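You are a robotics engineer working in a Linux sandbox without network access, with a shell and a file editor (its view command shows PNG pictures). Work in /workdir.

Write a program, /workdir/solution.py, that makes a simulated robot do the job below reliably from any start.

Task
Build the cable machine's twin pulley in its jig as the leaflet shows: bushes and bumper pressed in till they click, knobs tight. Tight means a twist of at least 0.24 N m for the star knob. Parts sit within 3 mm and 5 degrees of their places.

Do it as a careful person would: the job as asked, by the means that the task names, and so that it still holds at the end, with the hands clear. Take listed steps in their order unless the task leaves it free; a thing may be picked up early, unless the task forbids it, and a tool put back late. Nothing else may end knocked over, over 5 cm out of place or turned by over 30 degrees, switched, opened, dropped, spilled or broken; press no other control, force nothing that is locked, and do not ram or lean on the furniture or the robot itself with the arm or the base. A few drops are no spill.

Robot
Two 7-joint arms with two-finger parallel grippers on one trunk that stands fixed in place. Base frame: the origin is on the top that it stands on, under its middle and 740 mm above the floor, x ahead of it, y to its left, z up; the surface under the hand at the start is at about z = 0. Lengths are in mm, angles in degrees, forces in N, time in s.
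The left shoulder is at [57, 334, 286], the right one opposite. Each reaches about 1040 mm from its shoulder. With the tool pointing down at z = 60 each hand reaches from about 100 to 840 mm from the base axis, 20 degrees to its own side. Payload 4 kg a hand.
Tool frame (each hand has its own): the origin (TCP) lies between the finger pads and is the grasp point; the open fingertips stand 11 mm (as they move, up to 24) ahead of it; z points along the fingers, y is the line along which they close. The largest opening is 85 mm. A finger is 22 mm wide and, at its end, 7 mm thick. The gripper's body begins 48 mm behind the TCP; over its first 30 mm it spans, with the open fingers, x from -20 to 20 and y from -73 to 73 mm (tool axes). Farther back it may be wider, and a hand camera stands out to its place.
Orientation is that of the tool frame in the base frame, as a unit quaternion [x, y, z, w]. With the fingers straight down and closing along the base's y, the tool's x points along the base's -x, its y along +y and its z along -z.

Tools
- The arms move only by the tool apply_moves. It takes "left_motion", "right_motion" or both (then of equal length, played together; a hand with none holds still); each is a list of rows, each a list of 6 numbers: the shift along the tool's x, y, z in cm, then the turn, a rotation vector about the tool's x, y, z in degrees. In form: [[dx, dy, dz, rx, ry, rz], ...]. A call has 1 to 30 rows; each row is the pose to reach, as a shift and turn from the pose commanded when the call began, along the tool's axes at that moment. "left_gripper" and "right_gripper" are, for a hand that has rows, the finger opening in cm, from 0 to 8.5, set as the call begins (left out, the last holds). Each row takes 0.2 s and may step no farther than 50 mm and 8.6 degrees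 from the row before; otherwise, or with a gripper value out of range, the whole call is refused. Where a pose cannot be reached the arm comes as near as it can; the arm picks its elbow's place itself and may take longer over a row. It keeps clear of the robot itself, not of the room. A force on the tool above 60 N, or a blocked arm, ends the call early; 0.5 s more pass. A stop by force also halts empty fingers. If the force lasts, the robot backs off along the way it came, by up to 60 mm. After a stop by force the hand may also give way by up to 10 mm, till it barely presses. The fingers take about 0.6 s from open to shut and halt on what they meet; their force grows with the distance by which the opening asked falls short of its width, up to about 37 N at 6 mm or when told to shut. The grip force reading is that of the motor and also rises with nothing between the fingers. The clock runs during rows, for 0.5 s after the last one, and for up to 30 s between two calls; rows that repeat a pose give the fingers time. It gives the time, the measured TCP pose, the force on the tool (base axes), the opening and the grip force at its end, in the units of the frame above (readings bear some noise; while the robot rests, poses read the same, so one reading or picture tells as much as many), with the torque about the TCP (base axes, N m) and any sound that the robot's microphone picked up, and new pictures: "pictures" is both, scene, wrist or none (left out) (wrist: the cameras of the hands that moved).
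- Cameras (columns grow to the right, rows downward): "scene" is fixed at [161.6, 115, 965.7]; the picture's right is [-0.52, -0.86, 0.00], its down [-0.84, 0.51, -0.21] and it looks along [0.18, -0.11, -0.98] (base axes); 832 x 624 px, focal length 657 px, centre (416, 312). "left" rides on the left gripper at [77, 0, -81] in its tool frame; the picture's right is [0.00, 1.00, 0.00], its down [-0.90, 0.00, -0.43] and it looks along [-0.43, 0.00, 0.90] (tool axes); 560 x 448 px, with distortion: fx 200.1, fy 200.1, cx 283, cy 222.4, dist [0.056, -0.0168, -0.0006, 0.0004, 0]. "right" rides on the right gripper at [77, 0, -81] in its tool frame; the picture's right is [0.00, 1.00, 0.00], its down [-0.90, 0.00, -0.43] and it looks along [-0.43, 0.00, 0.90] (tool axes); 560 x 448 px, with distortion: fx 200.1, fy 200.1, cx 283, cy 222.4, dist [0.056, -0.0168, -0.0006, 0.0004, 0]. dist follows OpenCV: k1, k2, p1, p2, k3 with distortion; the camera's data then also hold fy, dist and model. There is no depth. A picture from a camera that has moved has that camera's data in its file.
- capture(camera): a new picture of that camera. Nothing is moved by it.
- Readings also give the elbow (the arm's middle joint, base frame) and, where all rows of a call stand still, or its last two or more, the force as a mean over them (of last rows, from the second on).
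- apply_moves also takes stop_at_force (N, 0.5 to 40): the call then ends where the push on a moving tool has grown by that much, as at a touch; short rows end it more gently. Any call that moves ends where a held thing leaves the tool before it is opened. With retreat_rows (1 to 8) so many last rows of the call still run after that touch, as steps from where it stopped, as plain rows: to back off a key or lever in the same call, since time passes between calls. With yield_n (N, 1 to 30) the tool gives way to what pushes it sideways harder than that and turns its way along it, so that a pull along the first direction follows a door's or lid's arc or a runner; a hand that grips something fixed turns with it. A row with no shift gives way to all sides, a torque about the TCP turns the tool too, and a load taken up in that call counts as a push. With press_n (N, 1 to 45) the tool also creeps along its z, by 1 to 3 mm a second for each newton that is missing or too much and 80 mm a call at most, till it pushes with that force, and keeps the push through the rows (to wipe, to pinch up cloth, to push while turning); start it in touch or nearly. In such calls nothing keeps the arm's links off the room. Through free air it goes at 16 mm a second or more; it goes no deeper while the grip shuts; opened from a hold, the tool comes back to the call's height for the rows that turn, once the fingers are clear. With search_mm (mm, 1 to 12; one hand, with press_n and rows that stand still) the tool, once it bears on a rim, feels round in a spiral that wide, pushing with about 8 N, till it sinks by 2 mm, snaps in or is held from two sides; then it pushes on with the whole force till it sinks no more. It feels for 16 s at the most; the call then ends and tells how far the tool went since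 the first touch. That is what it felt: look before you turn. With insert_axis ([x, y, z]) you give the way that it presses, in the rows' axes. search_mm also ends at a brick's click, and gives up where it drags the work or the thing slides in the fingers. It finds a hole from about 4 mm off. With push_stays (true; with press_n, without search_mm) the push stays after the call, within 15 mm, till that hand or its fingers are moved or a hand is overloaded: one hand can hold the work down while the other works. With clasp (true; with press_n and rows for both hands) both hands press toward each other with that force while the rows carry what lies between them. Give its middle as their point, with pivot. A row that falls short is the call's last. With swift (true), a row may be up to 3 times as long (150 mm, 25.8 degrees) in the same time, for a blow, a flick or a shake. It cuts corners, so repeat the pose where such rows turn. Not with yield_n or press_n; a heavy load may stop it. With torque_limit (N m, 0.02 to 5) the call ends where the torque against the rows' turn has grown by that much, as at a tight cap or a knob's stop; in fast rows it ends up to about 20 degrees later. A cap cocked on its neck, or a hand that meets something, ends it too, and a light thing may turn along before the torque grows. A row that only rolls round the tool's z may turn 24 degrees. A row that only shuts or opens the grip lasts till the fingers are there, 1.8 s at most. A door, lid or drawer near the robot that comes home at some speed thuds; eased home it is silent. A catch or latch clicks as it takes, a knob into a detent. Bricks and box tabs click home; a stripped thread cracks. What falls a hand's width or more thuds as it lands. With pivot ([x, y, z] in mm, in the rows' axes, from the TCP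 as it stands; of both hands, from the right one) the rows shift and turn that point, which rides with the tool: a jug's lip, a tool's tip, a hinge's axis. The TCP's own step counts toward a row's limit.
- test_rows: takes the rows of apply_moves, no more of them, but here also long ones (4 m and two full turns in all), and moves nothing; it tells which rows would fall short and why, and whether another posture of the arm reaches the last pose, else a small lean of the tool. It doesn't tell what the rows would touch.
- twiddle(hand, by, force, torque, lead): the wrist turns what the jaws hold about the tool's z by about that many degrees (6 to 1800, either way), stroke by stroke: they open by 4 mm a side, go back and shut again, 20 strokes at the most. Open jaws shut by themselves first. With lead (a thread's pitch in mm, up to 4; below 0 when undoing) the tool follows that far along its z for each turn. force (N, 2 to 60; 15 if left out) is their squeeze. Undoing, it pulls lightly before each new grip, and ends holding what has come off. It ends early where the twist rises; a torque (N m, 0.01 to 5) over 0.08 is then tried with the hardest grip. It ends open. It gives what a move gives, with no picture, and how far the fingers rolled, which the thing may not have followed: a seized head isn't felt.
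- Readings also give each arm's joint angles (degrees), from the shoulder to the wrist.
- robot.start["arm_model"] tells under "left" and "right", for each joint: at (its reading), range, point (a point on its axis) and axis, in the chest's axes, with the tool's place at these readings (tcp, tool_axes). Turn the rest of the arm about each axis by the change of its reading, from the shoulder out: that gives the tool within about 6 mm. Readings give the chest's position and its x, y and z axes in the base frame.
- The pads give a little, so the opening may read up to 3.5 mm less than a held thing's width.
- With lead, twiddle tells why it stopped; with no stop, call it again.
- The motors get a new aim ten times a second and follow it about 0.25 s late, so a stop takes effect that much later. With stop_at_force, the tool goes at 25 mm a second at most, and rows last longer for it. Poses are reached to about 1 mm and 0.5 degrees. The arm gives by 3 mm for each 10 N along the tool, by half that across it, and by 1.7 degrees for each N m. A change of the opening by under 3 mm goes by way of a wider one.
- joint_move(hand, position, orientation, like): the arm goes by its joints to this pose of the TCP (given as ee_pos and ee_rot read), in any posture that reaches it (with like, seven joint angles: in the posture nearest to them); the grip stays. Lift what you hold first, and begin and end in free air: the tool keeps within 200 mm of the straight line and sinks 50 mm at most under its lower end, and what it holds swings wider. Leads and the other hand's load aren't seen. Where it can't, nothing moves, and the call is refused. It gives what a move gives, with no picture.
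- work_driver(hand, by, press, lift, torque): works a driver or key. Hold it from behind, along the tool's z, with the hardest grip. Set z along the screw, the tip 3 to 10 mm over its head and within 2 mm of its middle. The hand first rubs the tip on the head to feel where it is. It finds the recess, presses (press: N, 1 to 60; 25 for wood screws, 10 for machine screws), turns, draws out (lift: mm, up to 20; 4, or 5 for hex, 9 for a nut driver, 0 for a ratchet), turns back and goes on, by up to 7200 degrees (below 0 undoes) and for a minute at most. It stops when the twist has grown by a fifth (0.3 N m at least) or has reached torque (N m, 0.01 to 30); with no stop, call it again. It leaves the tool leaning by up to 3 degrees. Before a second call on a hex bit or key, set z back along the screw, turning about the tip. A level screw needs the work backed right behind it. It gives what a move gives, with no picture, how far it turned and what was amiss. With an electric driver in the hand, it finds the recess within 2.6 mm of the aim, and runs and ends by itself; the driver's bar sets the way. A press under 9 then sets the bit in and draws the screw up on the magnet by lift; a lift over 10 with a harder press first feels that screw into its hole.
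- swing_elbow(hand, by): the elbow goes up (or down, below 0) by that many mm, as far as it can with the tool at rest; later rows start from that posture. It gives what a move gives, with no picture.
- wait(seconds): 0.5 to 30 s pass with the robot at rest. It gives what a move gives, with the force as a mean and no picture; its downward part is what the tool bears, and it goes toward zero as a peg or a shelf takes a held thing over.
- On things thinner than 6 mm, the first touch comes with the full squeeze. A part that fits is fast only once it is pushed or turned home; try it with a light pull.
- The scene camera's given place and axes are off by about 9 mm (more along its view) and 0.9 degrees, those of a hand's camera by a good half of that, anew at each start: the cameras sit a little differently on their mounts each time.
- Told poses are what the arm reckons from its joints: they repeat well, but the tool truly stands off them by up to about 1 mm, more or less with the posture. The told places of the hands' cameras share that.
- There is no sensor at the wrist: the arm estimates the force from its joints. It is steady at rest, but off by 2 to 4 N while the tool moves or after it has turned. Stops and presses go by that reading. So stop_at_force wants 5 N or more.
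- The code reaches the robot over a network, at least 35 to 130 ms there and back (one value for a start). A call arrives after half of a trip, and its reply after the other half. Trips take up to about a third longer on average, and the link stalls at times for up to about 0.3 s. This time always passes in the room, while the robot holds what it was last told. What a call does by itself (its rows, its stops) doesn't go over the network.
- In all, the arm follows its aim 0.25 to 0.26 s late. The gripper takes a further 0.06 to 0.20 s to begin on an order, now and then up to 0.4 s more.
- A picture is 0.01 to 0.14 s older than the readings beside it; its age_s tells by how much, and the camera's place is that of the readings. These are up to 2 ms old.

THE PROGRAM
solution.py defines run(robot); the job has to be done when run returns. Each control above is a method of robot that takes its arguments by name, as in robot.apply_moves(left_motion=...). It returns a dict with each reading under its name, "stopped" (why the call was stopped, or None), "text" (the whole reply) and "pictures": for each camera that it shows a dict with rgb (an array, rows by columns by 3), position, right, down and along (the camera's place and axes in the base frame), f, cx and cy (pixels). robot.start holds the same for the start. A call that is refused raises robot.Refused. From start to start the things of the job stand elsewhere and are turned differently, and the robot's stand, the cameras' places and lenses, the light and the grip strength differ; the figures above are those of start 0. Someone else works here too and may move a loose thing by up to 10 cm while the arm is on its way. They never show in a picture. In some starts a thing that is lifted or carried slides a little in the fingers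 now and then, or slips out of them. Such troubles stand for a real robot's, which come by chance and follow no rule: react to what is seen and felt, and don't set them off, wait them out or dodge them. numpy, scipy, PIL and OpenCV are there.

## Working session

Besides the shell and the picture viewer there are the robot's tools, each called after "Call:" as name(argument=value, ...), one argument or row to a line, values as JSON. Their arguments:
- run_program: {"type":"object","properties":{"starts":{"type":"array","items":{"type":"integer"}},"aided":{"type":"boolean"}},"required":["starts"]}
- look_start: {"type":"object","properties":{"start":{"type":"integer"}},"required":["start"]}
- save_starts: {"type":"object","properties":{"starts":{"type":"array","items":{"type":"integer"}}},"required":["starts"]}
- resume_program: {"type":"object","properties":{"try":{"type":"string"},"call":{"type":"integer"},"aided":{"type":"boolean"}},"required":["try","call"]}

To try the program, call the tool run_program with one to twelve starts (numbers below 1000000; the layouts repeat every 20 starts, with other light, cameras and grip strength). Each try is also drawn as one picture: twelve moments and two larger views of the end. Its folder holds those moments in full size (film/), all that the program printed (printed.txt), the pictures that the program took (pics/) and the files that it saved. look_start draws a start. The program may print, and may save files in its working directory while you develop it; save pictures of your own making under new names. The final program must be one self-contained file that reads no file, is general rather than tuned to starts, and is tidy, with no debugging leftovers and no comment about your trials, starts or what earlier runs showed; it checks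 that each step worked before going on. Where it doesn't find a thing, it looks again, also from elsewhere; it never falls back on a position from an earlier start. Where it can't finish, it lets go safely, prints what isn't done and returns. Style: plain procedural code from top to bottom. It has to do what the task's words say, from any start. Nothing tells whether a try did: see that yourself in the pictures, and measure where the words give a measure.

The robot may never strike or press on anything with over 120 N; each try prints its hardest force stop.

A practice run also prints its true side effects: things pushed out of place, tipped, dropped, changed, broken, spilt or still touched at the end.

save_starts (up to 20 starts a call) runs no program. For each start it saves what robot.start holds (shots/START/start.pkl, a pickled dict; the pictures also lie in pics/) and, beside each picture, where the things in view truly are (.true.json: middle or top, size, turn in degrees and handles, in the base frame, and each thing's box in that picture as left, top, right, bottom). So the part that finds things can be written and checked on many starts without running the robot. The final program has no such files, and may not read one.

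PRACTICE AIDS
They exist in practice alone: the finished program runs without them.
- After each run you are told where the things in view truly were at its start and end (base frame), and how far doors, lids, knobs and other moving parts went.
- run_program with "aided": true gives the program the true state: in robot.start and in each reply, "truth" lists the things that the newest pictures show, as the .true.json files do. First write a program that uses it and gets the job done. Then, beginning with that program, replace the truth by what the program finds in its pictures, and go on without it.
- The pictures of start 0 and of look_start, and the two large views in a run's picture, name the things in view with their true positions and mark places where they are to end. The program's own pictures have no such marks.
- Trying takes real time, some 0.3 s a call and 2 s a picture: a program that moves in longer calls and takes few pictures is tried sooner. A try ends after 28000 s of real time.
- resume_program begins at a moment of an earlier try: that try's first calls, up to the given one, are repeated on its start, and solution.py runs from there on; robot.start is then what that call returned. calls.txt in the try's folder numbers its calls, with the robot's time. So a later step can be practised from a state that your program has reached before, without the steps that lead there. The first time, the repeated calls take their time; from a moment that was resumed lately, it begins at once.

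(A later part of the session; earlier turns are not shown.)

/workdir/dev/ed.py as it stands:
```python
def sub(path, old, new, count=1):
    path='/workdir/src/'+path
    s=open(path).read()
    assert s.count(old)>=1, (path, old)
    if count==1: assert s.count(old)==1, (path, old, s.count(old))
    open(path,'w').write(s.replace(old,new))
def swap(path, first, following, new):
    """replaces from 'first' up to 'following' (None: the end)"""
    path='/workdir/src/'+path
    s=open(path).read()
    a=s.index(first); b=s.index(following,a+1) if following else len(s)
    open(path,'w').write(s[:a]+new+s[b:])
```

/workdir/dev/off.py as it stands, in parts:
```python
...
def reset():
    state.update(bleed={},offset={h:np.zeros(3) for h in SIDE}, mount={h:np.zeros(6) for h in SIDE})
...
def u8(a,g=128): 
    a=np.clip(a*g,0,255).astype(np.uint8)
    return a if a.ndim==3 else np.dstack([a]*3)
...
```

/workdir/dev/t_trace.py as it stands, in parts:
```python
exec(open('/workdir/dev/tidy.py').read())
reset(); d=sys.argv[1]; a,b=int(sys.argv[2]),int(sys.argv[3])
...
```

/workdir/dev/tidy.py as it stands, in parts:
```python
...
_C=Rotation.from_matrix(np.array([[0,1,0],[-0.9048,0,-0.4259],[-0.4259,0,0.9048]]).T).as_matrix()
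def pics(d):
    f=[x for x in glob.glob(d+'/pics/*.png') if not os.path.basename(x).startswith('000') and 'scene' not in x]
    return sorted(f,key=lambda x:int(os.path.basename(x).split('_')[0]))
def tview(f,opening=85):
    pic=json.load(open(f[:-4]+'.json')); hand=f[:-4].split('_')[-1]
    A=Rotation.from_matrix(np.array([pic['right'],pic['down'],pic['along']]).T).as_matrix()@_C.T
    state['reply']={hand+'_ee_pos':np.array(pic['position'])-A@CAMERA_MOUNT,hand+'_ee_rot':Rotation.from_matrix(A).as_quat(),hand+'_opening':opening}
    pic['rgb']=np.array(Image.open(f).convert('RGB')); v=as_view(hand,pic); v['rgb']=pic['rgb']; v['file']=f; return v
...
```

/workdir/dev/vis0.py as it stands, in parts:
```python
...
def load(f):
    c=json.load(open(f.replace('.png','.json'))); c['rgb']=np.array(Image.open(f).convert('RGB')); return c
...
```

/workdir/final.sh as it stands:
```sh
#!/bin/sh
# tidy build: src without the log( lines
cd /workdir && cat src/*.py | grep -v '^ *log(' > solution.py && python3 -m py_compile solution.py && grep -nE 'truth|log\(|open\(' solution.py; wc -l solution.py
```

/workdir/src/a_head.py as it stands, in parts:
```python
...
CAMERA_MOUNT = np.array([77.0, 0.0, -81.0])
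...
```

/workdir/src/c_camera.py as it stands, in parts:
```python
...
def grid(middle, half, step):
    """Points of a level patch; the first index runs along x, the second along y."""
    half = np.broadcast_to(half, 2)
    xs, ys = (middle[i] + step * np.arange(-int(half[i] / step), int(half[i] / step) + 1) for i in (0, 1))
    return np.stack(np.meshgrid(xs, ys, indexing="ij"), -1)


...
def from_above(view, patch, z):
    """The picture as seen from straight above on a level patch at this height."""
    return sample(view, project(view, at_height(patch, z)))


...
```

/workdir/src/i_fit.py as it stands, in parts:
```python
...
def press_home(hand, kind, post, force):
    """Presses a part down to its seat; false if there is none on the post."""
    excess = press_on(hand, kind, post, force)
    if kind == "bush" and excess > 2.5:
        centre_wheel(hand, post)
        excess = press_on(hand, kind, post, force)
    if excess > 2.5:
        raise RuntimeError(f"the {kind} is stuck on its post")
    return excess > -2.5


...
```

```bash
cd /workdir; cut -c1-220 runs/033_start103/log.txt
```

```text
[3] knob is at ([527.0, 210.0, 9.0], [0.0, 18.0], 0, 167.0)
[3] ==== knob 46.0 925.8
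[9] plan right [525.8 209.4  26.7 -12.8   0. ] 48.0 2
[11] look knob [525.8 209.4] [527.9 211. ] 0.85
[18] closed 31.3 [528.  210.5  26.5 -12.9  -0.3] [ 0.4  0.  26.5] ([527.0, 211.0, 9.0], [0.0, 19.0], 1, 167.0)
[22]   slide -4.0 0.5780206 0.32559776 [378.1 107.3 118.7 -90.2   0. ] [ 0.4  0.  26.5] ([378.0, 108.0, 106.0], [97.0, 115.0], 0, 90.0)
[27]   lower 69.3 ): the force on the tool changed by as muc [-0.7 -0.  -9.7 -0.1 -0. ] 31.0
[28]   slide 0.0 0.75402635 0.75402635 [376.1 107.   91.8 -90.1  -0. ] [ 0.4  0.  22.5] ([376.0, 108.0, 79.0], [70.0, 88.0], 0, 90.0)
[29]   search 62.0 ): it sank and bears again, or is held fro [  0.    0.  -17.   -0.1  -0.2] 31.0
[33]   twiddle 5.2 950.0 None
[34]   twiddle 3.1 720.0 None
[35]   twiddle 2.3 502.0 the twist at the wrist rose to the torque asked for
[105]   twist 16 41.9 0.32 [ 24   2   8  -6  15   0   0  12  34  15  29   8  -6   3  23  33  28  16  29  15  20  20   5 -11  30  30   3  10]
[106]   knob ([376.0, 107.0, 63.0], [54.0, 72.0], 0, 48.0)
[109] after True
[109] ==== bumper 0.0 1230.1
[112] plan right [ 425.5 -234.4   27.   -86.9    0. ] 37.0 2
[114] look bumper [ 425.5 -234.4] [ 425.4 -234.2] 0.58
[121] closed 22.0 [ 424.8 -234.9   26.8  -87.     0.1] [ 0.7  0.  26.8] ([425.0, -235.0, 10.0], [0.0, 19.0], 1, 132.0)
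[125]   slide 0.0 0.50053835 0.50053835 [375.3  61.3 117.2 -89.9  -0.2] [ 0.7  0.  26.8] ([375.0, 61.0, 100.0], [91.0, 110.0], 1, 129.0)
[130]    HEARD heard: snap
[130]   lower 54.1 ): the force on the tool changed by as muc [ -0.7  -0.5 -17.9  -0.4   0.2] 21.6
[137]   press -2.8 False [-3.7, -6.6, 25.6]
[138]    STOPPED stopped in row 1 (right hand): the held thing left the tool; the commanded pose is now the measured one
[140] after False
[155] survey ['bumper'] [[439.0, -449.0], [498.0, 592.0], [434.0, -630.0]]
[168] CLOSE 3 [376.9  61.1] 33 12 {'kind': 'bumper', 'place': array([372.9,  58.3]), 'floor': np.float64(51.667014005732966), 'axis': array([-0.7, -0.3,  0.6]), 'standing': False, 'score': 0.3653630831470228}
[170] plan left [372.9  58.3  80.7  76.9   0. ] 43.66 2
[172] look bumper [372.9  58.3] [372.9  58.3] 0.42
[176] closed 21.6 [375.2  57.6  81.5  76.7   0.1] [-0.2  0.  29.8] ([375.0, 61.0, 64.0], [55.0, 73.0], 0, 128.0)
[177]    HEARD heard: pop
[178] put down [266.1  63.8  29.8 105.7   0. ] 2
[184]   bears [-0.  -0.  -0.7  0.3 -0.4]
[198] CLOSE 3 [266.  64.] 0 12 {'kind': 'bumper', 'place': array([266.3,  68.4]), 'floor': 0, 'axis': array([0., 0., 1.]), 'standing': True, 'score': 0.582089364528656}
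[200] plan right [266.3  68.4  27.  -87.5   0. ] 37.0 2
[202] look bumper [266.3  68.4] [266.   68.2] 0.61
[209] closed 21.6 [265.7  67.8  27.6 -87.6   0. ] [ 0.4  0.  27.6] ([266.0, 67.0, 9.0], [0.0, 18.0], 0, 159.0)
[213]   slide 0.5 0.6226124 0.6226124 [378.   61.  119.2 -89.8  -0.2] [ 0.4  0.  27.6] ([378.0, 60.0, 101.0], [92.0, 110.0], 0, 156.0)
[218]   lower 63.9 ): the force on the tool changed by as muc [-0.6 -0.1 -8.1  0.1  0.6] 21.6
[219]   slide -0.5 0.6889705 0.6889705 [376.2  60.9  91.5 -89.9   0.6] [ 0.4  0.  27.6] ([376.0, 60.0, 73.0], [64.0, 82.0], 0, 157.0)
[220]    HEARD heard: snap
[220]   search 54.3 ): it sank and bears again, or is held fro [  0.    0.  -17.7  -0.    0. ] 21.6
[227]   press -2.9 False [-3.7, -4.5, 25.3]
[228]    STOPPED stopped in row 1 (right hand): the held thing left the tool; the commanded pose is now the measured one
[230] after False
[245] survey ['bumper'] [[437.0, -450.0], [500.0, 592.0], [433.0, -626.0]]
[258] CLOSE 3 [376.9  61.1] 33 12 {'kind': 'bumper', 'place': array([372.9,  58.8]), 'floor': np.float64(55.08357932471827), 'axis': array([-0.1, -0.1,  1. ]), 'standing': False, 'score': 0.37129081334823216}
[260] plan left [372.9  58.8  82.1  68.9   0. ] 38.22 2
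[262] look bumper [372.9  58.8] [374.9  59.8] 0.7
[269] closed 22.0 [376.1  60.6  82.8  68.9   0.1] [ 1.1  0.  27.7] ([376.0, 61.0, 64.0], [55.0, 73.0], 0, 157.0)
[270]    HEARD heard: pop
[271] put down [266.3  65.   27.7  73.7   0. ] 2
[277]   bears [ 0.4  0.6  0.3 -0.  -0. ]
[291] CLOSE 3 [266.  64.] 0 12 {'kind': 'bumper', 'place': array([266.8,  66.8]), 'floor': 0, 'axis': array([0., 0., 1.]), 'standing': True, 'score': 0.5854265093803406}
[293] plan right [266.8  66.8  27.  -87.6   0. ] 37.0 2
[295] look bumper [266.8  66.8] [266.7  66.9] 0.61
[302] closed 21.6 [266.2  66.1  27.2 -87.9  -0.2] [ 0.9  0.  27.2] ([266.0, 66.0, 9.0], [0.0, 18.0], 0, 162.0)
[306]   slide -0.5 0.57014525 0.57014525 [377.1  60.  118.5 -90.    0.1] [ 0.9  0.  27.2] ([377.0, 60.0, 100.0], [91.0, 109.0], 0, 160.0)
[311]   lower 64.7 ): the force on the tool changed by as muc [-0.4  0.3 -7.3 -0.  -0.1] 21.6
[312]   slide -0.5 0.65481293 0.65481293 [376.4  60.9  91.9 -90.   -0.1] [ 0.9  0.  27.2] ([376.0, 60.0, 74.0], [65.0, 83.0], 0, 160.0)
[313]    HEARD heard: snap
[313]   search 54.9 ): it sank and bears again, or is held fro [  0.    0.  -17.1  -0.    0.2] 21.6
[320]   press -2.8 False [-2.7, -4.3, 24.3]
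[321]    STOPPED stopped in row 1 (right hand): the held thing left the tool; the commanded pose is now the measured one
[323] after False
[338] survey ['bumper'] [[438.0, -449.0], [499.0, 592.0], [433.0, -628.0]]
[351] CLOSE 3 [376.9  61.1] 33 12 {'kind': 'bumper', 'place': array([371.7,  58.4]), 'floor': np.float64(53.589050544334995), 'axis': array([-0.8, -0.2,  0.6]), 'standing': False, 'score': 0.36560069934741873}
[353] plan left [371.7  58.4  80.1  11.2   0. ] 29.0 2
[355] look bumper [371.7  58.4] [371.7  60.4] 0.57
[362] closed 21.6 [371.3  59.   80.3  11.1   0. ] [-0.8  0.  26.7] ([376.0, 61.0, 64.0], [55.0, 73.0], 0, 160.0)
[363]    HEARD heard: pop
[364] put down [265.6  63.4  26.7  57.7   0. ] 2
[370]   bears [-0.4 -0.1 -1.1 -0.  -0.1]
[384] CLOSE 3 [266.  64.] 0 12 {'kind': 'bumper', 'place': array([268.5,  69.4]), 'floor': 0, 'axis': array([0., 0., 1.]), 'standing': True, 'score': 0.5807102918624878}
[386] plan right [268.5  69.4  27.  -87.7   0. ] 37.0 2
[388] look bumper [268.5  69.4] [268.3  69.4] 0.6
[395] closed 21.6 [268.1  68.9  27.5 -87.6  -0.1] [ 0.6  0.  27.5] ([268.0, 69.0, 9.0], [0.0, 18.0], 0, -154.0)
[399]   slide 0.0 0.49048358 0.49048358 [377.3  60.8 119.8 -89.9  -0.2] [ 0.6  0.  27.5] ([377.0, 61.0, 102.0], [93.0, 111.0], 0, -157.0)
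[404]   lower 64.5 ): the force on the tool changed by as muc [-0.5  0.7 -7.5  0.1  0.1] 21.6
[405]   slide 0.0 0.6299467 0.6299467 [376.3  61.6  92.  -89.9   0.1] [ 0.6  0.  27.5] ([376.0, 61.0, 74.0], [65.0, 83.0], 1, -157.0)
[406]    HEARD heard: snap
[406]   search 54.3 ): it sank and bears again, or is held fro [  0.    0.  -17.7   0.1   0.1] 21.6
[413]   press -2.7 False [-7.6, -4.2, 22.6]
[414]    STOPPED stopped in row 1 (right hand): the held thing left the tool; the commanded pose is now the measured one
[416] after False
```

```bash
cd /workdir; python3 - <<'E'
exec(open('/workdir/dev/ed.py').read())
sub('i_fit.py','''    """Presses a part down to its seat; false if there is none on the post."""
''','''    """Presses a part down to its seat; false if the fingers sink in farther than the force explains, as over a bare post."""
''')
sub('i_fit.py','''    return excess > -2.5
''','''    return excess > -2.5 - force / 12
''')
E
./final.sh; rm -rf dev/src_v6; cp -r src dev/src_v6; md5sum solution.py; grep -h '   press' runs/02[3-9]_*/log.txt runs/018_*/log.txt | awk '{print $3}' | sort -n | awk '{printf "%s ", $1}'
```

```text
636:def in_the_open(point):
912:        if part["kind"] in missing() and part["score"] > 0.3 and in_the_open(part["place"]):
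972:    return [spot for spot in spots if in_the_open(spot)][:8]
1609 solution.py
8e6bbe371fd22e71560ce50df0ca0666  solution.py
-8.7 -6.1 -6.0 -5.8 -5.6 -1.4 -1.3 -0.9 -0.9 -0.8 -0.7 -0.7 -0.6 -0.6 -0.6 -0.6 -0.6 -0.5 -0.5 -0.5 -0.4 -0.4 -0.4 -0.4 -0.3 -0.3 -0.3 -0.3 -0.3 -0.3 -0.3 -0.3 -0.2 -0.2 -0.2 -0.2 -0.2 -0.2 -0.2 -0.2 -0.2 -0.1 -0.1 -0.1 -0.1 -0.0 -0.0 -0.0 0.0 0.0 0.0 0.0 0.1 0.1 0.1 0.1 0.1 0.1 0.1 0.1 0.1 0.1 0.1 0.1 0.1 0.1 0.2 0.2 0.2 0.2 0.2 0.2 0.2 0.2 0.2 0.2 0.2 0.2 0.2 0.3 0.3 0.3 0.3 0.3 0.3 0.3 0.3 0.3 0.3 0.3 0.3 0.3 0.3 0.4 0.4 0.4 0.4 0.4 0.4 0.4 0.4 0.4 0.4 0.5 0.5 0.5 0.5 0.5 0.5 0.5 0.5 0.5 0.6 0.6 0.6 0.6 0.6 0.6 0.6 0.7 0.7 0.7 0.7 0.7 0.7 0.8 0.8 0.8 0.8 1.8 17.6 18.4 18.8 19.0 
```

Call:
run_program(
  starts=[112,113,114,115,116,117,118,119,120,123,124,128],
)

```text
start 112: the program ran to its end; ended at 1082 s after 568 calls; force stops 0; side effects: none; picture: runs/034_start112/film.png
truly, at the start (base frame, mm): short spacer middle [460.0, 143.0, 5.0], turned 93.0 degrees; pulley wheel middle [322.0, 143.0, 10.0], turned -59.0 degrees; cable guard middle [237.0, 221.0, 20.0], turned -61.0 degrees; short spacer middle [229.0, -199.0, 5.0], turned 14.0 degrees; pulley wheel middle [127.0, -3.0, 10.0], turned -145.0 degrees; cable guard middle [75.0, -237.0, 20.0], turned -157.0 degrees; long spacer middle [379.0, -18.0, 20.0], turned 52.0 degrees; cover plate middle [436.0, -90.0, 15.0], turned -90.0 degrees; brass bush middle [95.0, 74.0, 14.0], turned 106.0 degrees; star knob middle [221.0, -20.0, 9.0], turned 25.0 degrees; brass bush middle [157.0, -160.0, 14.0], turned -156.0 degrees; star knob middle [476.0, -338.0, 9.0], turned 145.0 degrees; rubber bumper middle [239.0, 173.0, 9.0], turned -51.0 degrees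; pulley leaflet middle [627.0, -59.0, 133.0], turned -89.0 degrees; pulley frame middle [326.0, -90.0, 38.0], turned -90.0 degrees; locker eight key middle [414.0, 290.0, 6.0], turned -92.0 degrees
truly, at the end (base frame, mm): pulley wheel middle [327.0, -43.0, 30.0], turned -60.0 degrees; pulley wheel middle [326.0, -135.0, 30.0], turned 160.0 degrees; cable guard middle [325.0, -180.0, 29.0], turned 119.0 degrees; long spacer middle [326.0, -89.0, 29.0], turned 98.0 degrees; cover plate middle [326.0, -89.0, 51.0], turned -90.0 degrees; brass bush middle [327.0, -43.0, 35.0], turned 161.0 degrees; star knob middle [326.0, -135.0, 63.0], turned -15.0 degrees; brass bush middle [326.0, -135.0, 35.0], turned 156.0 degrees; star knob middle [326.0, -43.0, 63.0], turned 89.0 degrees; rubber bumper middle [326.0, -89.0, 64.0], turned -44.0 degrees; locker ten key middle [324.0, 290.0, 6.0], turned -85.0 degrees; locker eight key middle [414.0, 290.0, 6.0], turned -92.0 degrees; pulley frame middle [326.0, -89.0, 38.0], turned -90.0 degrees; locker thirteen key middle [234.0, 290.0, 6.0], turned -86.0 degrees; locker five key middle [324.0, 355.0, 6.0], turned -97.0 degrees; locker six key middle [414.0, 355.0, 6.0], turned -100.0 degrees
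The knob is tight at 0.31 N m.
The knob is tight at 0.44 N m.

start 113: the program ran to its end; ended at 1152 s after 677 calls; force stops 0; side effects: none; picture: runs/034_start113/film.png
truly, at the start (base frame, mm): short spacer middle [304.0, 197.0, 5.0], turned 21.0 degrees; pulley wheel middle [395.0, 304.0, 10.0], turned 1.0 degrees; cable guard middle [342.0, 382.0, 20.0], turned 15.0 degrees; short spacer middle [146.0, -176.0, 5.0], turned 77.0 degrees; pulley wheel middle [266.0, -210.0, 10.0], turned -31.0 degrees; cable guard middle [127.0, -20.0, 20.0], turned -137.0 degrees; long spacer middle [300.0, -65.0, 20.0], turned -73.0 degrees; cover plate middle [486.0, 60.0, 15.0], turned -90.0 degrees; brass bush middle [552.0, 321.0, 14.0], turned 175.0 degrees; star knob middle [291.0, 116.0, 9.0], turned -21.0 degrees; brass bush middle [419.0, -232.0, 14.0], turned -93.0 degrees; star knob middle [281.0, 342.0, 9.0], turned -145.0 degrees; rubber bumper middle [279.0, 26.0, 9.0], turned 102.0 degrees; pulley leaflet middle [650.0, 16.0, 133.0], turned -95.0 degrees; pulley frame middle [376.0, 60.0, 38.0], turned -90.0 degrees; tap lever middle [323.0, -310.0, 9.0], turned -90.0 degrees
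truly, at the end (base frame, mm): pulley wheel middle [376.0, 106.0, 30.0], turned 2.0 degrees; cable guard middle [376.0, 151.0, 29.0], turned 17.0 degrees; pulley wheel middle [376.0, 14.0, 30.0], turned -31.0 degrees; cable guard middle [375.0, -31.0, 29.0], turned 169.0 degrees; long spacer middle [376.0, 60.0, 29.0], turned -75.0 degrees; cover plate middle [376.0, 60.0, 51.0], turned -91.0 degrees; star knob middle [376.0, 14.0, 63.0], turned -18.0 degrees; star knob middle [376.0, 106.0, 63.0], turned 165.0 degrees; rubber bumper middle [376.0, 60.0, 64.0], turned 104.0 degrees; tap lever middle [323.0, -310.0, 9.0], turned -90.0 degrees; tap bonnet middle [246.0, -310.0, 21.0], turned -90.0 degrees; worn valve middle [406.0, -370.0, 24.0], turned -90.0 degrees; pulley frame middle [376.0, 60.0, 38.0], turned -90.0 degrees; valve spring middle [326.0, -370.0, 11.0], turned -90.0 degrees; new valve middle [246.0, -370.0, 24.0], turned -90.0 degrees; tap leaflet middle [565.0, -460.0, 133.0], turned -90.0 degrees
The knob is tight at 0.40 N m.
The knob is tight at 0.31 N m.

start 114: the program ran to its end; ended at 1104 s after 609 calls; force stops 0; side effects: none; picture: runs/034_start114/film.png
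truly, at the start (base frame, mm): short spacer middle [268.0, -111.0, 5.0], turned 107.0 degrees; pulley wheel middle [259.0, 264.0, 10.0], turned 49.0 degrees; cable guard middle [165.0, 177.0, 20.0], turned -45.0 degrees; short spacer middle [238.0, -60.0, 5.0], turned 29.0 degrees; pulley wheel middle [275.0, 35.0, 10.0], turned -176.0 degrees; cable guard middle [331.0, -299.0, 20.0], turned -27.0 degrees; long spacer middle [404.0, 260.0, 20.0], turned 119.0 degrees; cover plate middle [486.0, -40.0, 15.0], turned -90.0 degrees; brass bush middle [447.0, 190.0, 14.0], turned -74.0 degrees; star knob middle [267.0, -181.0, 9.0], turned 11.0 degrees; brass bush middle [481.0, -299.0, 14.0], turned -178.0 degrees; star knob middle [378.0, 150.0, 9.0], turned 147.0 degrees; rubber bumper middle [69.0, -156.0, 9.0], turned 60.0 degrees; pulley leaflet middle [652.0, 24.0, 133.0], turned -94.0 degrees; pulley frame middle [376.0, -40.0, 38.0], turned -90.0 degrees; locker eight key middle [464.0, 340.0, 6.0], turned -92.0 degrees
truly, at the end (base frame, mm): pulley wheel middle [377.0, 5.0, 30.0], turned 53.0 degrees; pulley wheel middle [376.0, -86.0, 30.0], turned -174.0 degrees; cover plate middle [376.0, -40.0, 51.0], turned -91.0 degrees; star knob middle [376.0, -86.0, 63.0], turned -122.0 degrees; star knob middle [376.0, 6.0, 63.0], turned 106.0 degrees; rubber bumper middle [376.0, -40.0, 64.0], turned -16.0 degrees; locker ten key middle [374.0, 340.0, 6.0], turned -85.0 degrees; locker thirteen key middle [284.0, 340.0, 6.0], turned -86.0 degrees; pulley frame middle [376.0, -40.0, 38.0], turned -90.0 degrees; locker eight key middle [464.0, 340.0, 6.0], turned -92.0 degrees; tap lever middle [323.0, -410.0, 9.0], turned -90.0 degrees; locker five key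 middle [374.0, 405.0, 6.0], turned -97.0 degrees; locker one key middle [284.0, 406.0, 6.0], turned -79.0 degrees; tap bonnet middle [246.0, -410.0, 21.0], turned -90.0 degrees; locker six key middle [464.0, 405.0, 6.0], turned -100.0 degrees; worn valve middle [406.0, -470.0, 24.0], turned -90.0 degrees
The knob is tight at 0.32 N m.
The knob is tight at 0.30 N m.

start 115: the program ran to its end; ended at 1212 s after 658 calls; force stops 0; side effects: none; picture: runs/034_start115/film.png
truly, at the start (base frame, mm): short spacer middle [332.0, 167.0, 5.0], turned -5.0 degrees; pulley wheel middle [200.0, 241.0, 10.0], turned 149.0 degrees; cable guard middle [396.0, 250.0, 20.0], turned 17.0 degrees; short spacer middle [177.0, -5.0, 5.0], turned 51.0 degrees; pulley wheel middle [201.0, -262.0, 10.0], turned -52.0 degrees; cable guard middle [132.0, -254.0, 20.0], turned -52.0 degrees; long spacer middle [62.0, 73.0, 20.0], turned -129.0 degrees; cover plate middle [386.0, -40.0, 15.0], turned -90.0 degrees; brass bush middle [273.0, 161.0, 14.0], turned -176.0 degrees; star knob middle [150.0, 140.0, 9.0], turned -144.0 degrees; brass bush middle [128.0, 20.0, 14.0], turned -120.0 degrees; star knob middle [312.0, -273.0, 9.0], turned -76.0 degrees; rubber bumper middle [317.0, -402.0, 9.0], turned -48.0 degrees; pulley leaflet middle [531.0, -96.0, 133.0], turned -89.0 degrees; locker eight key middle [364.0, 340.0, 6.0], turned -92.0 degrees; locker six key middle [364.0, 405.0, 6.0], turned -100.0 degrees
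truly, at the end (base frame, mm): pulley wheel middle [276.0, 7.0, 30.0], turned 173.0 degrees; cable guard middle [276.0, 52.0, 29.0], turned 66.0 degrees; pulley wheel middle [276.0, -85.0, 30.0], turned -76.0 degrees; cover plate middle [276.0, -40.0, 51.0], turned -90.0 degrees; star knob middle [276.0, 7.0, 63.0], turned -138.0 degrees; star knob middle [276.0, -85.0, 63.0], turned -108.0 degrees; rubber bumper middle [276.0, -39.0, 64.0], turned -45.0 degrees; pulley leaflet middle [531.0, -96.0, 133.0], turned -89.0 degrees; locker eight key middle [364.0, 340.0, 6.0], turned -92.0 degrees; locker ten key middle [274.0, 340.0, 6.0], turned -85.0 degrees; locker six key middle [364.0, 405.0, 6.0], turned -100.0 degrees; pulley frame middle [276.0, -39.0, 38.0], turned -90.0 degrees; locker five key middle [274.0, 405.0, 6.0], turned -97.0 degrees; tap lever middle [223.0, -410.0, 9.0], turned -90.0 degrees; worn valve middle [306.0, -470.0, 24.0], turned -90.0 degrees; tap bonnet middle [146.0, -410.0, 21.0], turned -90.0 degrees
The knob is tight at 0.37 N m.
The knob is tight at 0.40 N m.

start 116: the program ran to its end; ended at 1011 s after 532 calls; force stops 0; side effects: none; picture: runs/034_start116/film.png
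truly, at the start (base frame, mm): short spacer middle [307.0, 267.0, 5.0], turned -5.0 degrees; pulley wheel middle [221.0, -12.0, 10.0], turned 151.0 degrees; cable guard middle [543.0, -66.0, 20.0], turned 133.0 degrees; short spacer middle [469.0, -158.0, 5.0], turned -68.0 degrees; pulley wheel middle [84.0, -123.0, 10.0], turned -1.0 degrees; cable guard middle [256.0, -294.0, 20.0], turned 90.0 degrees; long spacer middle [373.0, 203.0, 20.0], turned 147.0 degrees; cover plate middle [486.0, 10.0, 15.0], turned -90.0 degrees; brass bush middle [189.0, 242.0, 14.0], turned -27.0 degrees; star knob middle [226.0, -90.0, 9.0], turned -19.0 degrees; brass bush middle [208.0, 109.0, 14.0], turned 0.0 degrees; star knob middle [362.0, -180.0, 9.0], turned -26.0 degrees; rubber bumper middle [250.0, -148.0, 9.0], turned -173.0 degrees; pulley frame middle [376.0, 10.0, 38.0], turned -90.0 degrees; pulley leaflet middle [674.0, 43.0, 133.0], turned -89.0 degrees; locker eight key middle [464.0, 390.0, 6.0], turned -92.0 degrees
truly, at the end (base frame, mm): pulley wheel middle [376.0, -36.0, 30.0], turned 148.0 degrees; cable guard middle [376.0, -81.0, 29.0], turned 45.0 degrees; pulley wheel middle [376.0, 56.0, 30.0], turned -63.0 degrees; cover plate middle [376.0, 9.0, 51.0], turned -90.0 degrees; star knob middle [376.0, 56.0, 63.0], turned -64.0 degrees; star knob middle [376.0, -36.0, 63.0], turned -64.0 degrees; rubber bumper middle [376.0, 10.0, 64.0], turned -172.0 degrees; tap lever middle [323.0, -360.0, 9.0], turned -90.0 degrees; tap bonnet middle [246.0, -360.0, 21.0], turned -90.0 degrees; locker ten key middle [374.0, 390.0, 6.0], turned -85.0 degrees; locker thirteen key middle [284.0, 390.0, 6.0], turned -86.0 degrees; worn valve middle [406.0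, -420.0, 24.0], turned -90.0 degrees; valve spring middle [326.0, -420.0, 11.0], turned -90.0 degrees; pulley frame middle [376.0, 10.0, 38.0], turned -90.0 degrees; locker eight key middle [464.0, 390.0, 6.0], turned -92.0 degrees; new valve middle [246.0, -420.0, 24.0], turned -90.0 degrees
The knob is tight at 0.35 N m.
The knob is tight at 0.40 N m.

start 117: the program ran to its end; ended at 1205 s after 614 calls; force stops 0; side effects: none; picture: runs/034_start117/film.png
truly, at the start (base frame, mm): short spacer middle [260.0, 12.0, 5.0], turned 64.0 degrees; pulley wheel middle [196.0, 364.0, 10.0], turned 129.0 degrees; cable guard middle [418.0, 193.0, 20.0], turned -41.0 degrees; short spacer middle [271.0, -159.0, 5.0], turned 120.0 degrees; pulley wheel middle [493.0, -162.0, 10.0], turned -168.0 degrees; cable guard middle [166.0, 45.0, 20.0], turned 22.0 degrees; long spacer middle [135.0, 111.0, 20.0], turned -159.0 degrees; cover plate middle [486.0, 60.0, 15.0], turned -90.0 degrees; brass bush middle [262.0, 158.0, 14.0], turned 52.0 degrees; star knob middle [301.0, 96.0, 9.0], turned 87.0 degrees; brass bush middle [313.0, -84.0, 14.0], turned -145.0 degrees; star knob middle [77.0, 168.0, 9.0], turned 28.0 degrees; rubber bumper middle [230.0, -105.0, 9.0], turned 74.0 degrees; pulley leaflet middle [665.0, 178.0, 133.0], turned -85.0 degrees; tap lever middle [323.0, -310.0, 9.0], turned -90.0 degrees; pulley frame middle [376.0, 60.0, 38.0], turned -90.0 degrees
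truly, at the end (base frame, mm): pulley wheel middle [376.0, 107.0, 30.0], turned 125.0 degrees; pulley wheel middle [376.0, 14.0, 30.0], turned 141.0 degrees; cable guard middle [375.0, -30.0, 29.0], turned 22.0 degrees; cover plate middle [376.0, 60.0, 51.0], turned -90.0 degrees; star knob middle [376.0, 14.0, 63.0], turned 129.0 degrees; star knob middle [376.0, 106.0, 63.0], turned 54.0 degrees; rubber bumper middle [376.0, 60.0, 64.0], turned 74.0 degrees; tap lever middle [323.0, -310.0, 9.0], turned -90.0 degrees; tap bonnet middle [246.0, -310.0, 21.0], turned -90.0 degrees; worn valve middle [406.0, -370.0, 24.0], turned -90.0 degrees; valve spring middle [326.0, -370.0, 11.0], turned -90.0 degrees; pulley frame middle [376.0, 60.0, 38.0], turned -90.0 degrees; new valve middle [246.0, -370.0, 24.0], turned -90.0 degrees; pulley leaflet middle [665.0, 178.0, 133.0], turned -85.0 degrees; tap leaflet middle [565.0, -460.0, 133.0], turned -90.0 degrees; locker ten key middle [374.0, 440.0, 6.0], turned -85.0 degrees
The short spacer has slipped out of the fingers.
The bush has slipped out of the fingers.
The knob is tight at 0.35 N m.
The knob is tight at 0.35 N m.

start 118: the program ran to its end; ended at 1182 s after 600 calls; force stops 0; side effects: none; picture: runs/034_start118/film.png
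truly, at the start (base frame, mm): short spacer middle [271.0, 206.0, 5.0], turned 109.0 degrees; pulley wheel middle [242.0, 282.0, 10.0], turned 45.0 degrees; cable guard middle [184.0, 106.0, 20.0], turned 51.0 degrees; short spacer middle [128.0, -63.0, 5.0], turned 109.0 degrees; pulley wheel middle [183.0, -165.0, 10.0], turned 165.0 degrees; cable guard middle [355.0, -155.0, 20.0], turned -162.0 degrees; long spacer middle [182.0, -37.0, 20.0], turned 124.0 degrees; cover plate middle [386.0, 10.0, 15.0], turned -90.0 degrees; brass bush middle [341.0, 162.0, 14.0], turned -143.0 degrees; star knob middle [11.0, -87.0, 9.0], turned -144.0 degrees; brass bush middle [170.0, -313.0, 14.0], turned -88.0 degrees; star knob middle [149.0, 15.0, 9.0], turned -159.0 degrees; rubber bumper middle [312.0, -225.0, 9.0], turned 103.0 degrees; tap leaflet middle [465.0, -510.0, 133.0], turned -90.0 degrees; pulley leaflet middle [553.0, 64.0, 133.0], turned -89.0 degrees; worn valve middle [306.0, -420.0, 24.0], turned -90.0 degrees
truly, at the end (base frame, mm): pulley wheel middle [277.0, 56.0, 30.0], turned 44.0 degrees; pulley wheel middle [276.0, -36.0, 30.0], turned 130.0 degrees; cable guard middle [276.0, -81.0, 29.0], turned -163.0 degrees; cover plate middle [277.0, 11.0, 51.0], turned -90.0 degrees; star knob middle [276.0, 56.0, 63.0], turned 143.0 degrees; star knob middle [276.0, -36.0, 63.0], turned 162.0 degrees; rubber bumper middle [276.0, 10.0, 64.0], turned 103.0 degrees; pulley leaflet middle [553.0, 64.0, 133.0], turned -89.0 degrees; locker eight key middle [364.0, 390.0, 6.0], turned -92.0 degrees; tap lever middle [223.0, -360.0, 9.0], turned -90.0 degrees; locker ten key middle [274.0, 390.0, 6.0], turned -85.0 degrees; worn valve middle [306.0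, -420.0, 24.0], turned -90.0 degrees; tap leaflet middle [465.0, -510.0, 133.0], turned -90.0 degrees; pulley frame middle [276.0, 10.0, 38.0], turned -90.0 degrees; valve spring middle [226.0, -420.0, 11.0], turned -90.0 degrees; locker six key middle [364.0, 455.0, 6.0], turned -100.0 degrees
The knob is tight at 0.41 N m.
The knob is tight at 0.42 N m.

start 119: the program ran to its end; ended at 1094 s after 554 calls; force stops 0; side effects: none; picture: runs/034_start119/film.png
truly, at the start (base frame, mm): short spacer middle [516.0, 155.0, 5.0], turned -176.0 degrees; pulley wheel middle [283.0, 203.0, 10.0], turned -90.0 degrees; cable guard middle [261.0, 128.0, 20.0], turned -74.0 degrees; short spacer middle [216.0, 189.0, 5.0], turned -99.0 degrees; pulley wheel middle [405.0, -233.0, 10.0], turned -109.0 degrees; cable guard middle [277.0, -266.0, 20.0], turned 130.0 degrees; long spacer middle [148.0, -16.0, 20.0], turned 104.0 degrees; cover plate middle [486.0, 10.0, 15.0], turned -90.0 degrees; brass bush middle [208.0, 84.0, 14.0], turned -23.0 degrees; star knob middle [428.0, 175.0, 9.0], turned 2.0 degrees; brass bush middle [201.0, -227.0, 14.0], turned -165.0 degrees; star knob middle [225.0, -81.0, 9.0], turned 20.0 degrees; rubber bumper middle [191.0, 23.0, 9.0], turned -164.0 degrees; pulley frame middle [376.0, 10.0, 38.0], turned -90.0 degrees; pulley leaflet middle [662.0, -58.0, 133.0], turned -93.0 degrees; locker ten key middle [374.0, 390.0, 6.0], turned -85.0 degrees
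truly, at the end (base frame, mm): pulley wheel middle [376.0, 56.0, 30.0], turned -89.0 degrees; cable guard middle [376.0, 101.0, 29.0], turned -73.0 degrees; short spacer middle [377.0, 56.0, 15.0], turned -55.0 degrees; pulley wheel middle [376.0, -36.0, 30.0], turned -106.0 degrees; cover plate middle [376.0, 10.0, 51.0], turned -90.0 degrees; star knob middle [376.0, 56.0, 63.0], turned -46.0 degrees; star knob middle [376.0, -36.0, 63.0], turned -18.0 degrees; rubber bumper middle [376.0, 10.0, 64.0], turned -163.0 degrees; tap lever middle [323.0, -360.0, 9.0], turned -90.0 degrees; tap bonnet middle [246.0, -360.0, 21.0], turned -90.0 degrees; locker ten key middle [374.0, 390.0, 6.0], turned -85.0 degrees; locker thirteen key middle [284.0, 390.0, 6.0], turned -86.0 degrees; worn valve middle [406.0, -420.0, 24.0], turned -90.0 degrees; valve spring middle [326.0, -420.0, 11.0], turned -90.0 degrees; pulley frame middle [376.0, 10.0, 38.0], turned -90.0 degrees; locker eight key middle [464.0, 390.0, 6.0], turned -92.0 degrees
The knob is tight at 0.37 N m.
The knob is tight at 0.38 N m.

start 120: the program ran to its end; ended at 1034 s after 525 calls; force stops 0; side effects: none; picture: runs/034_start120/film.png
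truly, at the start (base frame, mm): short spacer middle [439.0, -18.0, 5.0], turned 80.0 degrees; pulley wheel middle [275.0, 264.0, 10.0], turned 68.0 degrees; cable guard middle [419.0, 192.0, 20.0], turned 159.0 degrees; short spacer middle [284.0, 61.0, 5.0], turned -29.0 degrees; pulley wheel middle [290.0, -236.0, 10.0], turned 27.0 degrees; cable guard middle [202.0, -302.0, 20.0], turned -155.0 degrees; long spacer middle [513.0, -135.0, 20.0], turned 155.0 degrees; cover plate middle [491.0, 7.0, 15.0], turned -90.0 degrees; brass bush middle [250.0, -68.0, 14.0], turned -29.0 degrees; star knob middle [303.0, 158.0, 9.0], turned 142.0 degrees; brass bush middle [479.0, -245.0, 14.0], turned -62.0 degrees; star knob middle [167.0, 256.0, 9.0], turned -53.0 degrees; rubber bumper middle [233.0, 94.0, 9.0], turned 171.0 degrees; locker eight key middle [464.0, 390.0, 6.0], turned -92.0 degrees; locker ten key middle [374.0, 390.0, 6.0], turned -85.0 degrees; locker six key middle [464.0, 454.0, 6.0], turned -100.0 degrees
truly, at the end (base frame, mm): pulley wheel middle [376.0, 56.0, 30.0], turned 66.0 degrees; cable guard middle [375.0, -81.0, 29.0], turned 162.0 degrees; pulley wheel middle [375.0, -36.0, 30.0], turned 24.0 degrees; cover plate middle [376.0, 10.0, 51.0], turned -90.0 degrees; star knob middle [376.0, -36.0, 63.0], turned 88.0 degrees; star knob middle [376.0, 56.0, 63.0], turned -76.0 degrees; rubber bumper middle [376.0, 10.0, 64.0], turned 171.0 degrees; tap lever middle [323.0, -360.0, 9.0], turned -90.0 degrees; tap bonnet middle [246.0, -360.0, 21.0], turned -90.0 degrees; locker ten key middle [374.0, 390.0, 6.0], turned -85.0 degrees; locker thirteen key middle [284.0, 390.0, 6.0], turned -86.0 degrees; worn valve middle [406.0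, -420.0, 24.0], turned -90.0 degrees; valve spring middle [326.0, -420.0, 11.0], turned -90.0 degrees; pulley frame middle [376.0, 10.0, 38.0], turned -90.0 degrees; locker eight key middle [464.0, 390.0, 6.0], turned -92.0 degrees; new valve middle [246.0, -420.0, 24.0], turned -90.0 degrees
The knob is tight at 0.35 N m.
The knob is tight at 0.32 N m.

start 123: the program ran to its end; ended at 1527 s after 824 calls; force stops 0; side effects: none; picture: runs/034_start123/film.png
truly, at the start (base frame, mm): short spacer middle [236.0, -56.0, 5.0], turned -31.0 degrees; pulley wheel middle [149.0, 254.0, 10.0], turned -78.0 degrees; cable guard middle [349.0, 284.0, 20.0], turned -84.0 degrees; short spacer middle [103.0, -172.0, 5.0], turned 165.0 degrees; pulley wheel middle [401.0, -135.0, 10.0], turned -146.0 degrees; cable guard middle [537.0, -106.0, 20.0], turned 40.0 degrees; long spacer middle [200.0, 113.0, 20.0], turned -68.0 degrees; cover plate middle [486.0, 60.0, 15.0], turned -90.0 degrees; brass bush middle [254.0, 203.0, 14.0], turned 2.0 degrees; star knob middle [460.0, 230.0, 9.0], turned -173.0 degrees; brass bush middle [263.0, -121.0, 14.0], turned -153.0 degrees; star knob middle [296.0, 61.0, 9.0], turned -81.0 degrees; rubber bumper middle [425.0, -235.0, 9.0], turned 132.0 degrees; pulley frame middle [376.0, 60.0, 38.0], turned -90.0 degrees; tap lever middle [323.0, -310.0, 9.0], turned -90.0 degrees; worn valve middle [406.0, -370.0, 24.0], turned -90.0 degrees
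truly, at the end (base frame, mm): pulley wheel middle [376.0, 107.0, 30.0], turned 4.0 degrees; cable guard middle [376.0, 152.0, 29.0], turned -82.0 degrees; pulley wheel middle [375.0, 14.0, 30.0], turned -143.0 degrees; cable guard middle [375.0, -31.0, 29.0], turned -47.0 degrees; cover plate middle [375.0, 61.0, 51.0], turned -90.0 degrees; star knob middle [376.0, 107.0, 63.0], turned 147.0 degrees; star knob middle [376.0, 14.0, 63.0], turned 167.0 degrees; rubber bumper middle [376.0, 60.0, 64.0], turned 128.0 degrees; tap lever middle [323.0, -310.0, 9.0], turned -90.0 degrees; tap bonnet middle [246.0, -310.0, 21.0], turned -90.0 degrees; worn valve middle [406.0, -370.0, 24.0], turned -90.0 degrees; valve spring middle [326.0, -370.0, 11.0], turned -90.0 degrees; pulley frame middle [376.0, 60.0, 38.0], turned -90.0 degrees; pulley leaflet middle [640.0, 159.0, 133.0], turned -91.0 degrees; new valve middle [246.0, -370.0, 24.0], turned -90.0 degrees; tap leaflet middle [565.0, -460.0, 133.0], turned -90.0 degrees
The bush has slipped out of the fingers.
The knob is tight at 0.40 N m.
The knob is tight at 0.36 N m.

start 124: the program ran to its end; ended at 1175 s after 616 calls; force stops 0; side effects: none; picture: runs/034_start124/film.png
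truly, at the start (base frame, mm): short spacer middle [238.0, 59.0, 5.0], turned 116.0 degrees; pulley wheel middle [79.0, 186.0, 10.0], turned 133.0 degrees; cable guard middle [202.0, 298.0, 20.0], turned 164.0 degrees; short spacer middle [318.0, -176.0, 5.0], turned -56.0 degrees; pulley wheel middle [245.0, -157.0, 10.0], turned 24.0 degrees; cable guard middle [501.0, -100.0, 20.0], turned 98.0 degrees; long spacer middle [423.0, -173.0, 20.0], turned 38.0 degrees; cover plate middle [486.0, 60.0, 15.0], turned -90.0 degrees; brass bush middle [282.0, -14.0, 14.0], turned -59.0 degrees; star knob middle [451.0, 252.0, 9.0], turned -31.0 degrees; brass bush middle [238.0, 141.0, 14.0], turned -143.0 degrees; star knob middle [464.0, 199.0, 9.0], turned 178.0 degrees; rubber bumper middle [294.0, 193.0, 9.0], turned 120.0 degrees; pulley leaflet middle [653.0, 20.0, 133.0], turned -86.0 degrees; pulley frame middle [376.0, 60.0, 38.0], turned -90.0 degrees; tap lever middle [323.0, -310.0, 9.0], turned -90.0 degrees
truly, at the end (base frame, mm): pulley wheel middle [376.0, 107.0, 30.0], turned -168.0 degrees; pulley wheel middle [376.0, 14.0, 30.0], turned 24.0 degrees; cable guard middle [376.0, -31.0, 29.0], turned -48.0 degrees; cover plate middle [376.0, 61.0, 51.0], turned -90.0 degrees; star knob middle [376.0, 106.0, 63.0], turned -76.0 degrees; star knob middle [376.0, 14.0, 63.0], turned 138.0 degrees; rubber bumper middle [376.0, 60.0, 64.0], turned 123.0 degrees; tap lever middle [323.0, -310.0, 9.0], turned -90.0 degrees; tap bonnet middle [246.0, -310.0, 21.0], turned -90.0 degrees; worn valve middle [406.0, -370.0, 24.0], turned -90.0 degrees; valve spring middle [326.0, -370.0, 11.0], turned -90.0 degrees; pulley frame middle [376.0, 60.0, 38.0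], turned -90.0 degrees; new valve middle [246.0, -370.0, 24.0], turned -90.0 degrees; tap leaflet middle [565.0, -460.0, 133.0], turned -90.0 degrees; locker ten key middle [374.0, 440.0, 6.0], turned -85.0 degrees; locker thirteen key middle [284.0, 440.0, 6.0], turned -86.0 degrees
The guard has slipped out of the fingers.
The knob is tight at 0.34 N m.
The knob is tight at 0.42 N m.

start 128: the program ran to its end; ended at 1076 s after 565 calls; force stops 0; side effects: none; picture: runs/034_start128/film.png
truly, at the start (base frame, mm): short spacer middle [442.0, 149.0, 5.0], turned 67.0 degrees; pulley wheel middle [315.0, 293.0, 10.0], turned 108.0 degrees; cable guard middle [135.0, 236.0, 20.0], turned 177.0 degrees; short spacer middle [229.0, -78.0, 5.0], turned 133.0 degrees; pulley wheel middle [308.0, -202.0, 10.0], turned -163.0 degrees; cable guard middle [177.0, -37.0, 20.0], turned 57.0 degrees; long spacer middle [422.0, -207.0, 20.0], turned -60.0 degrees; cover plate middle [436.0, 10.0, 15.0], turned -90.0 degrees; brass bush middle [187.0, 199.0, 14.0], turned -152.0 degrees; star knob middle [413.0, 253.0, 9.0], turned -47.0 degrees; brass bush middle [161.0, -143.0, 14.0], turned -63.0 degrees; star knob middle [249.0, 34.0, 9.0], turned -143.0 degrees; rubber bumper middle [426.0, -154.0, 9.0], turned -47.0 degrees; pulley leaflet middle [608.0, -29.0, 133.0], turned -86.0 degrees; pulley frame middle [326.0, 10.0, 38.0], turned -90.0 degrees; tap leaflet middle [515.0, -510.0, 133.0], turned -90.0 degrees
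truly, at the end (base frame, mm): pulley wheel middle [327.0, 56.0, 30.0], turned 105.0 degrees; pulley wheel middle [326.0, -36.0, 30.0], turned -167.0 degrees; cable guard middle [326.0, -81.0, 29.0], turned 53.0 degrees; cover plate middle [327.0, 11.0, 51.0], turned -90.0 degrees; star knob middle [326.0, 56.0, 63.0], turned -57.0 degrees; star knob middle [326.0, -36.0, 63.0], turned 114.0 degrees; rubber bumper middle [326.0, 10.0, 64.0], turned -44.0 degrees; tap lever middle [273.0, -360.0, 9.0], turned -90.0 degrees; locker ten key middle [324.0, 390.0, 6.0], turned -85.0 degrees; locker eight key middle [414.0, 390.0, 6.0], turned -92.0 degrees; worn valve middle [356.0, -420.0, 24.0], turned -90.0 degrees; tap bonnet middle [196.0, -360.0, 21.0], turned -90.0 degrees; pulley frame middle [326.0, 10.0, 38.0], turned -90.0 degrees; locker thirteen key middle [234.0, 390.0, 6.0], turned -86.0 degrees; valve spring middle [276.0, -420.0, 11.0], turned -90.0 degrees; pulley leaflet middle [608.0, -29.0, 133.0], turned -86.0 degrees
The knob is tight at 0.48 N m.
The knob is tight at 0.35 N m.
```

```bash
cd /workdir; cat > dev/t_pre.py <<'E'
exec(open('/workdir/dev/tidy.py').read())
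tiles=[]
for d in sorted(glob.glob(sys.argv[1]+'_start*')):
    reset(); F=pics(d); P=[]
    for f in F:
        pic=json.load(open(f[:-4]+'.json')); A=Rotation.from_matrix(np.array([pic['right'],pic['down'],pic['along']]).T).as_matrix()@_C.T
        P.append(np.array(pic['position'])-A@CAMERA_MOUNT)
    P=np.array(P); mid=P[-1][:2]
    k=[i for i in range(len(F)) if abs(P[i,2]-150)<4 and np.linalg.norm(P[i,:2]-mid-[0,91])<5]
    if not k: print(d,'none'); continue
    g=[i for i in range(len(F)) if abs(P[i,2]-150)<4 and np.linalg.norm(P[i,:2]-mid-[0,-91])<5]
    i=k[-1]; 
    nxt=tview(F[i+1]) if np.linalg.norm(P[i+1,:2]-mid-[110,0])<40 else tview(F[i])
    im=u8(from_above(nxt,grid(mid,(52,135),0.45),30)[0],150)[::-1,::-1].copy()
    cv2.putText(im,d[-3:],(5,20),0,0.7,(255,255,255),2); tiles.append(im)
while len(tiles)%3: tiles.append(tiles[0]*0)
Image.fromarray(np.vstack([np.hstack(tiles[i:i+3]) for i in range(0,len(tiles),3)])).save('v/pre.png')
E
python3 dev/t_pre.py runs/034
```

```text
(no output)
```

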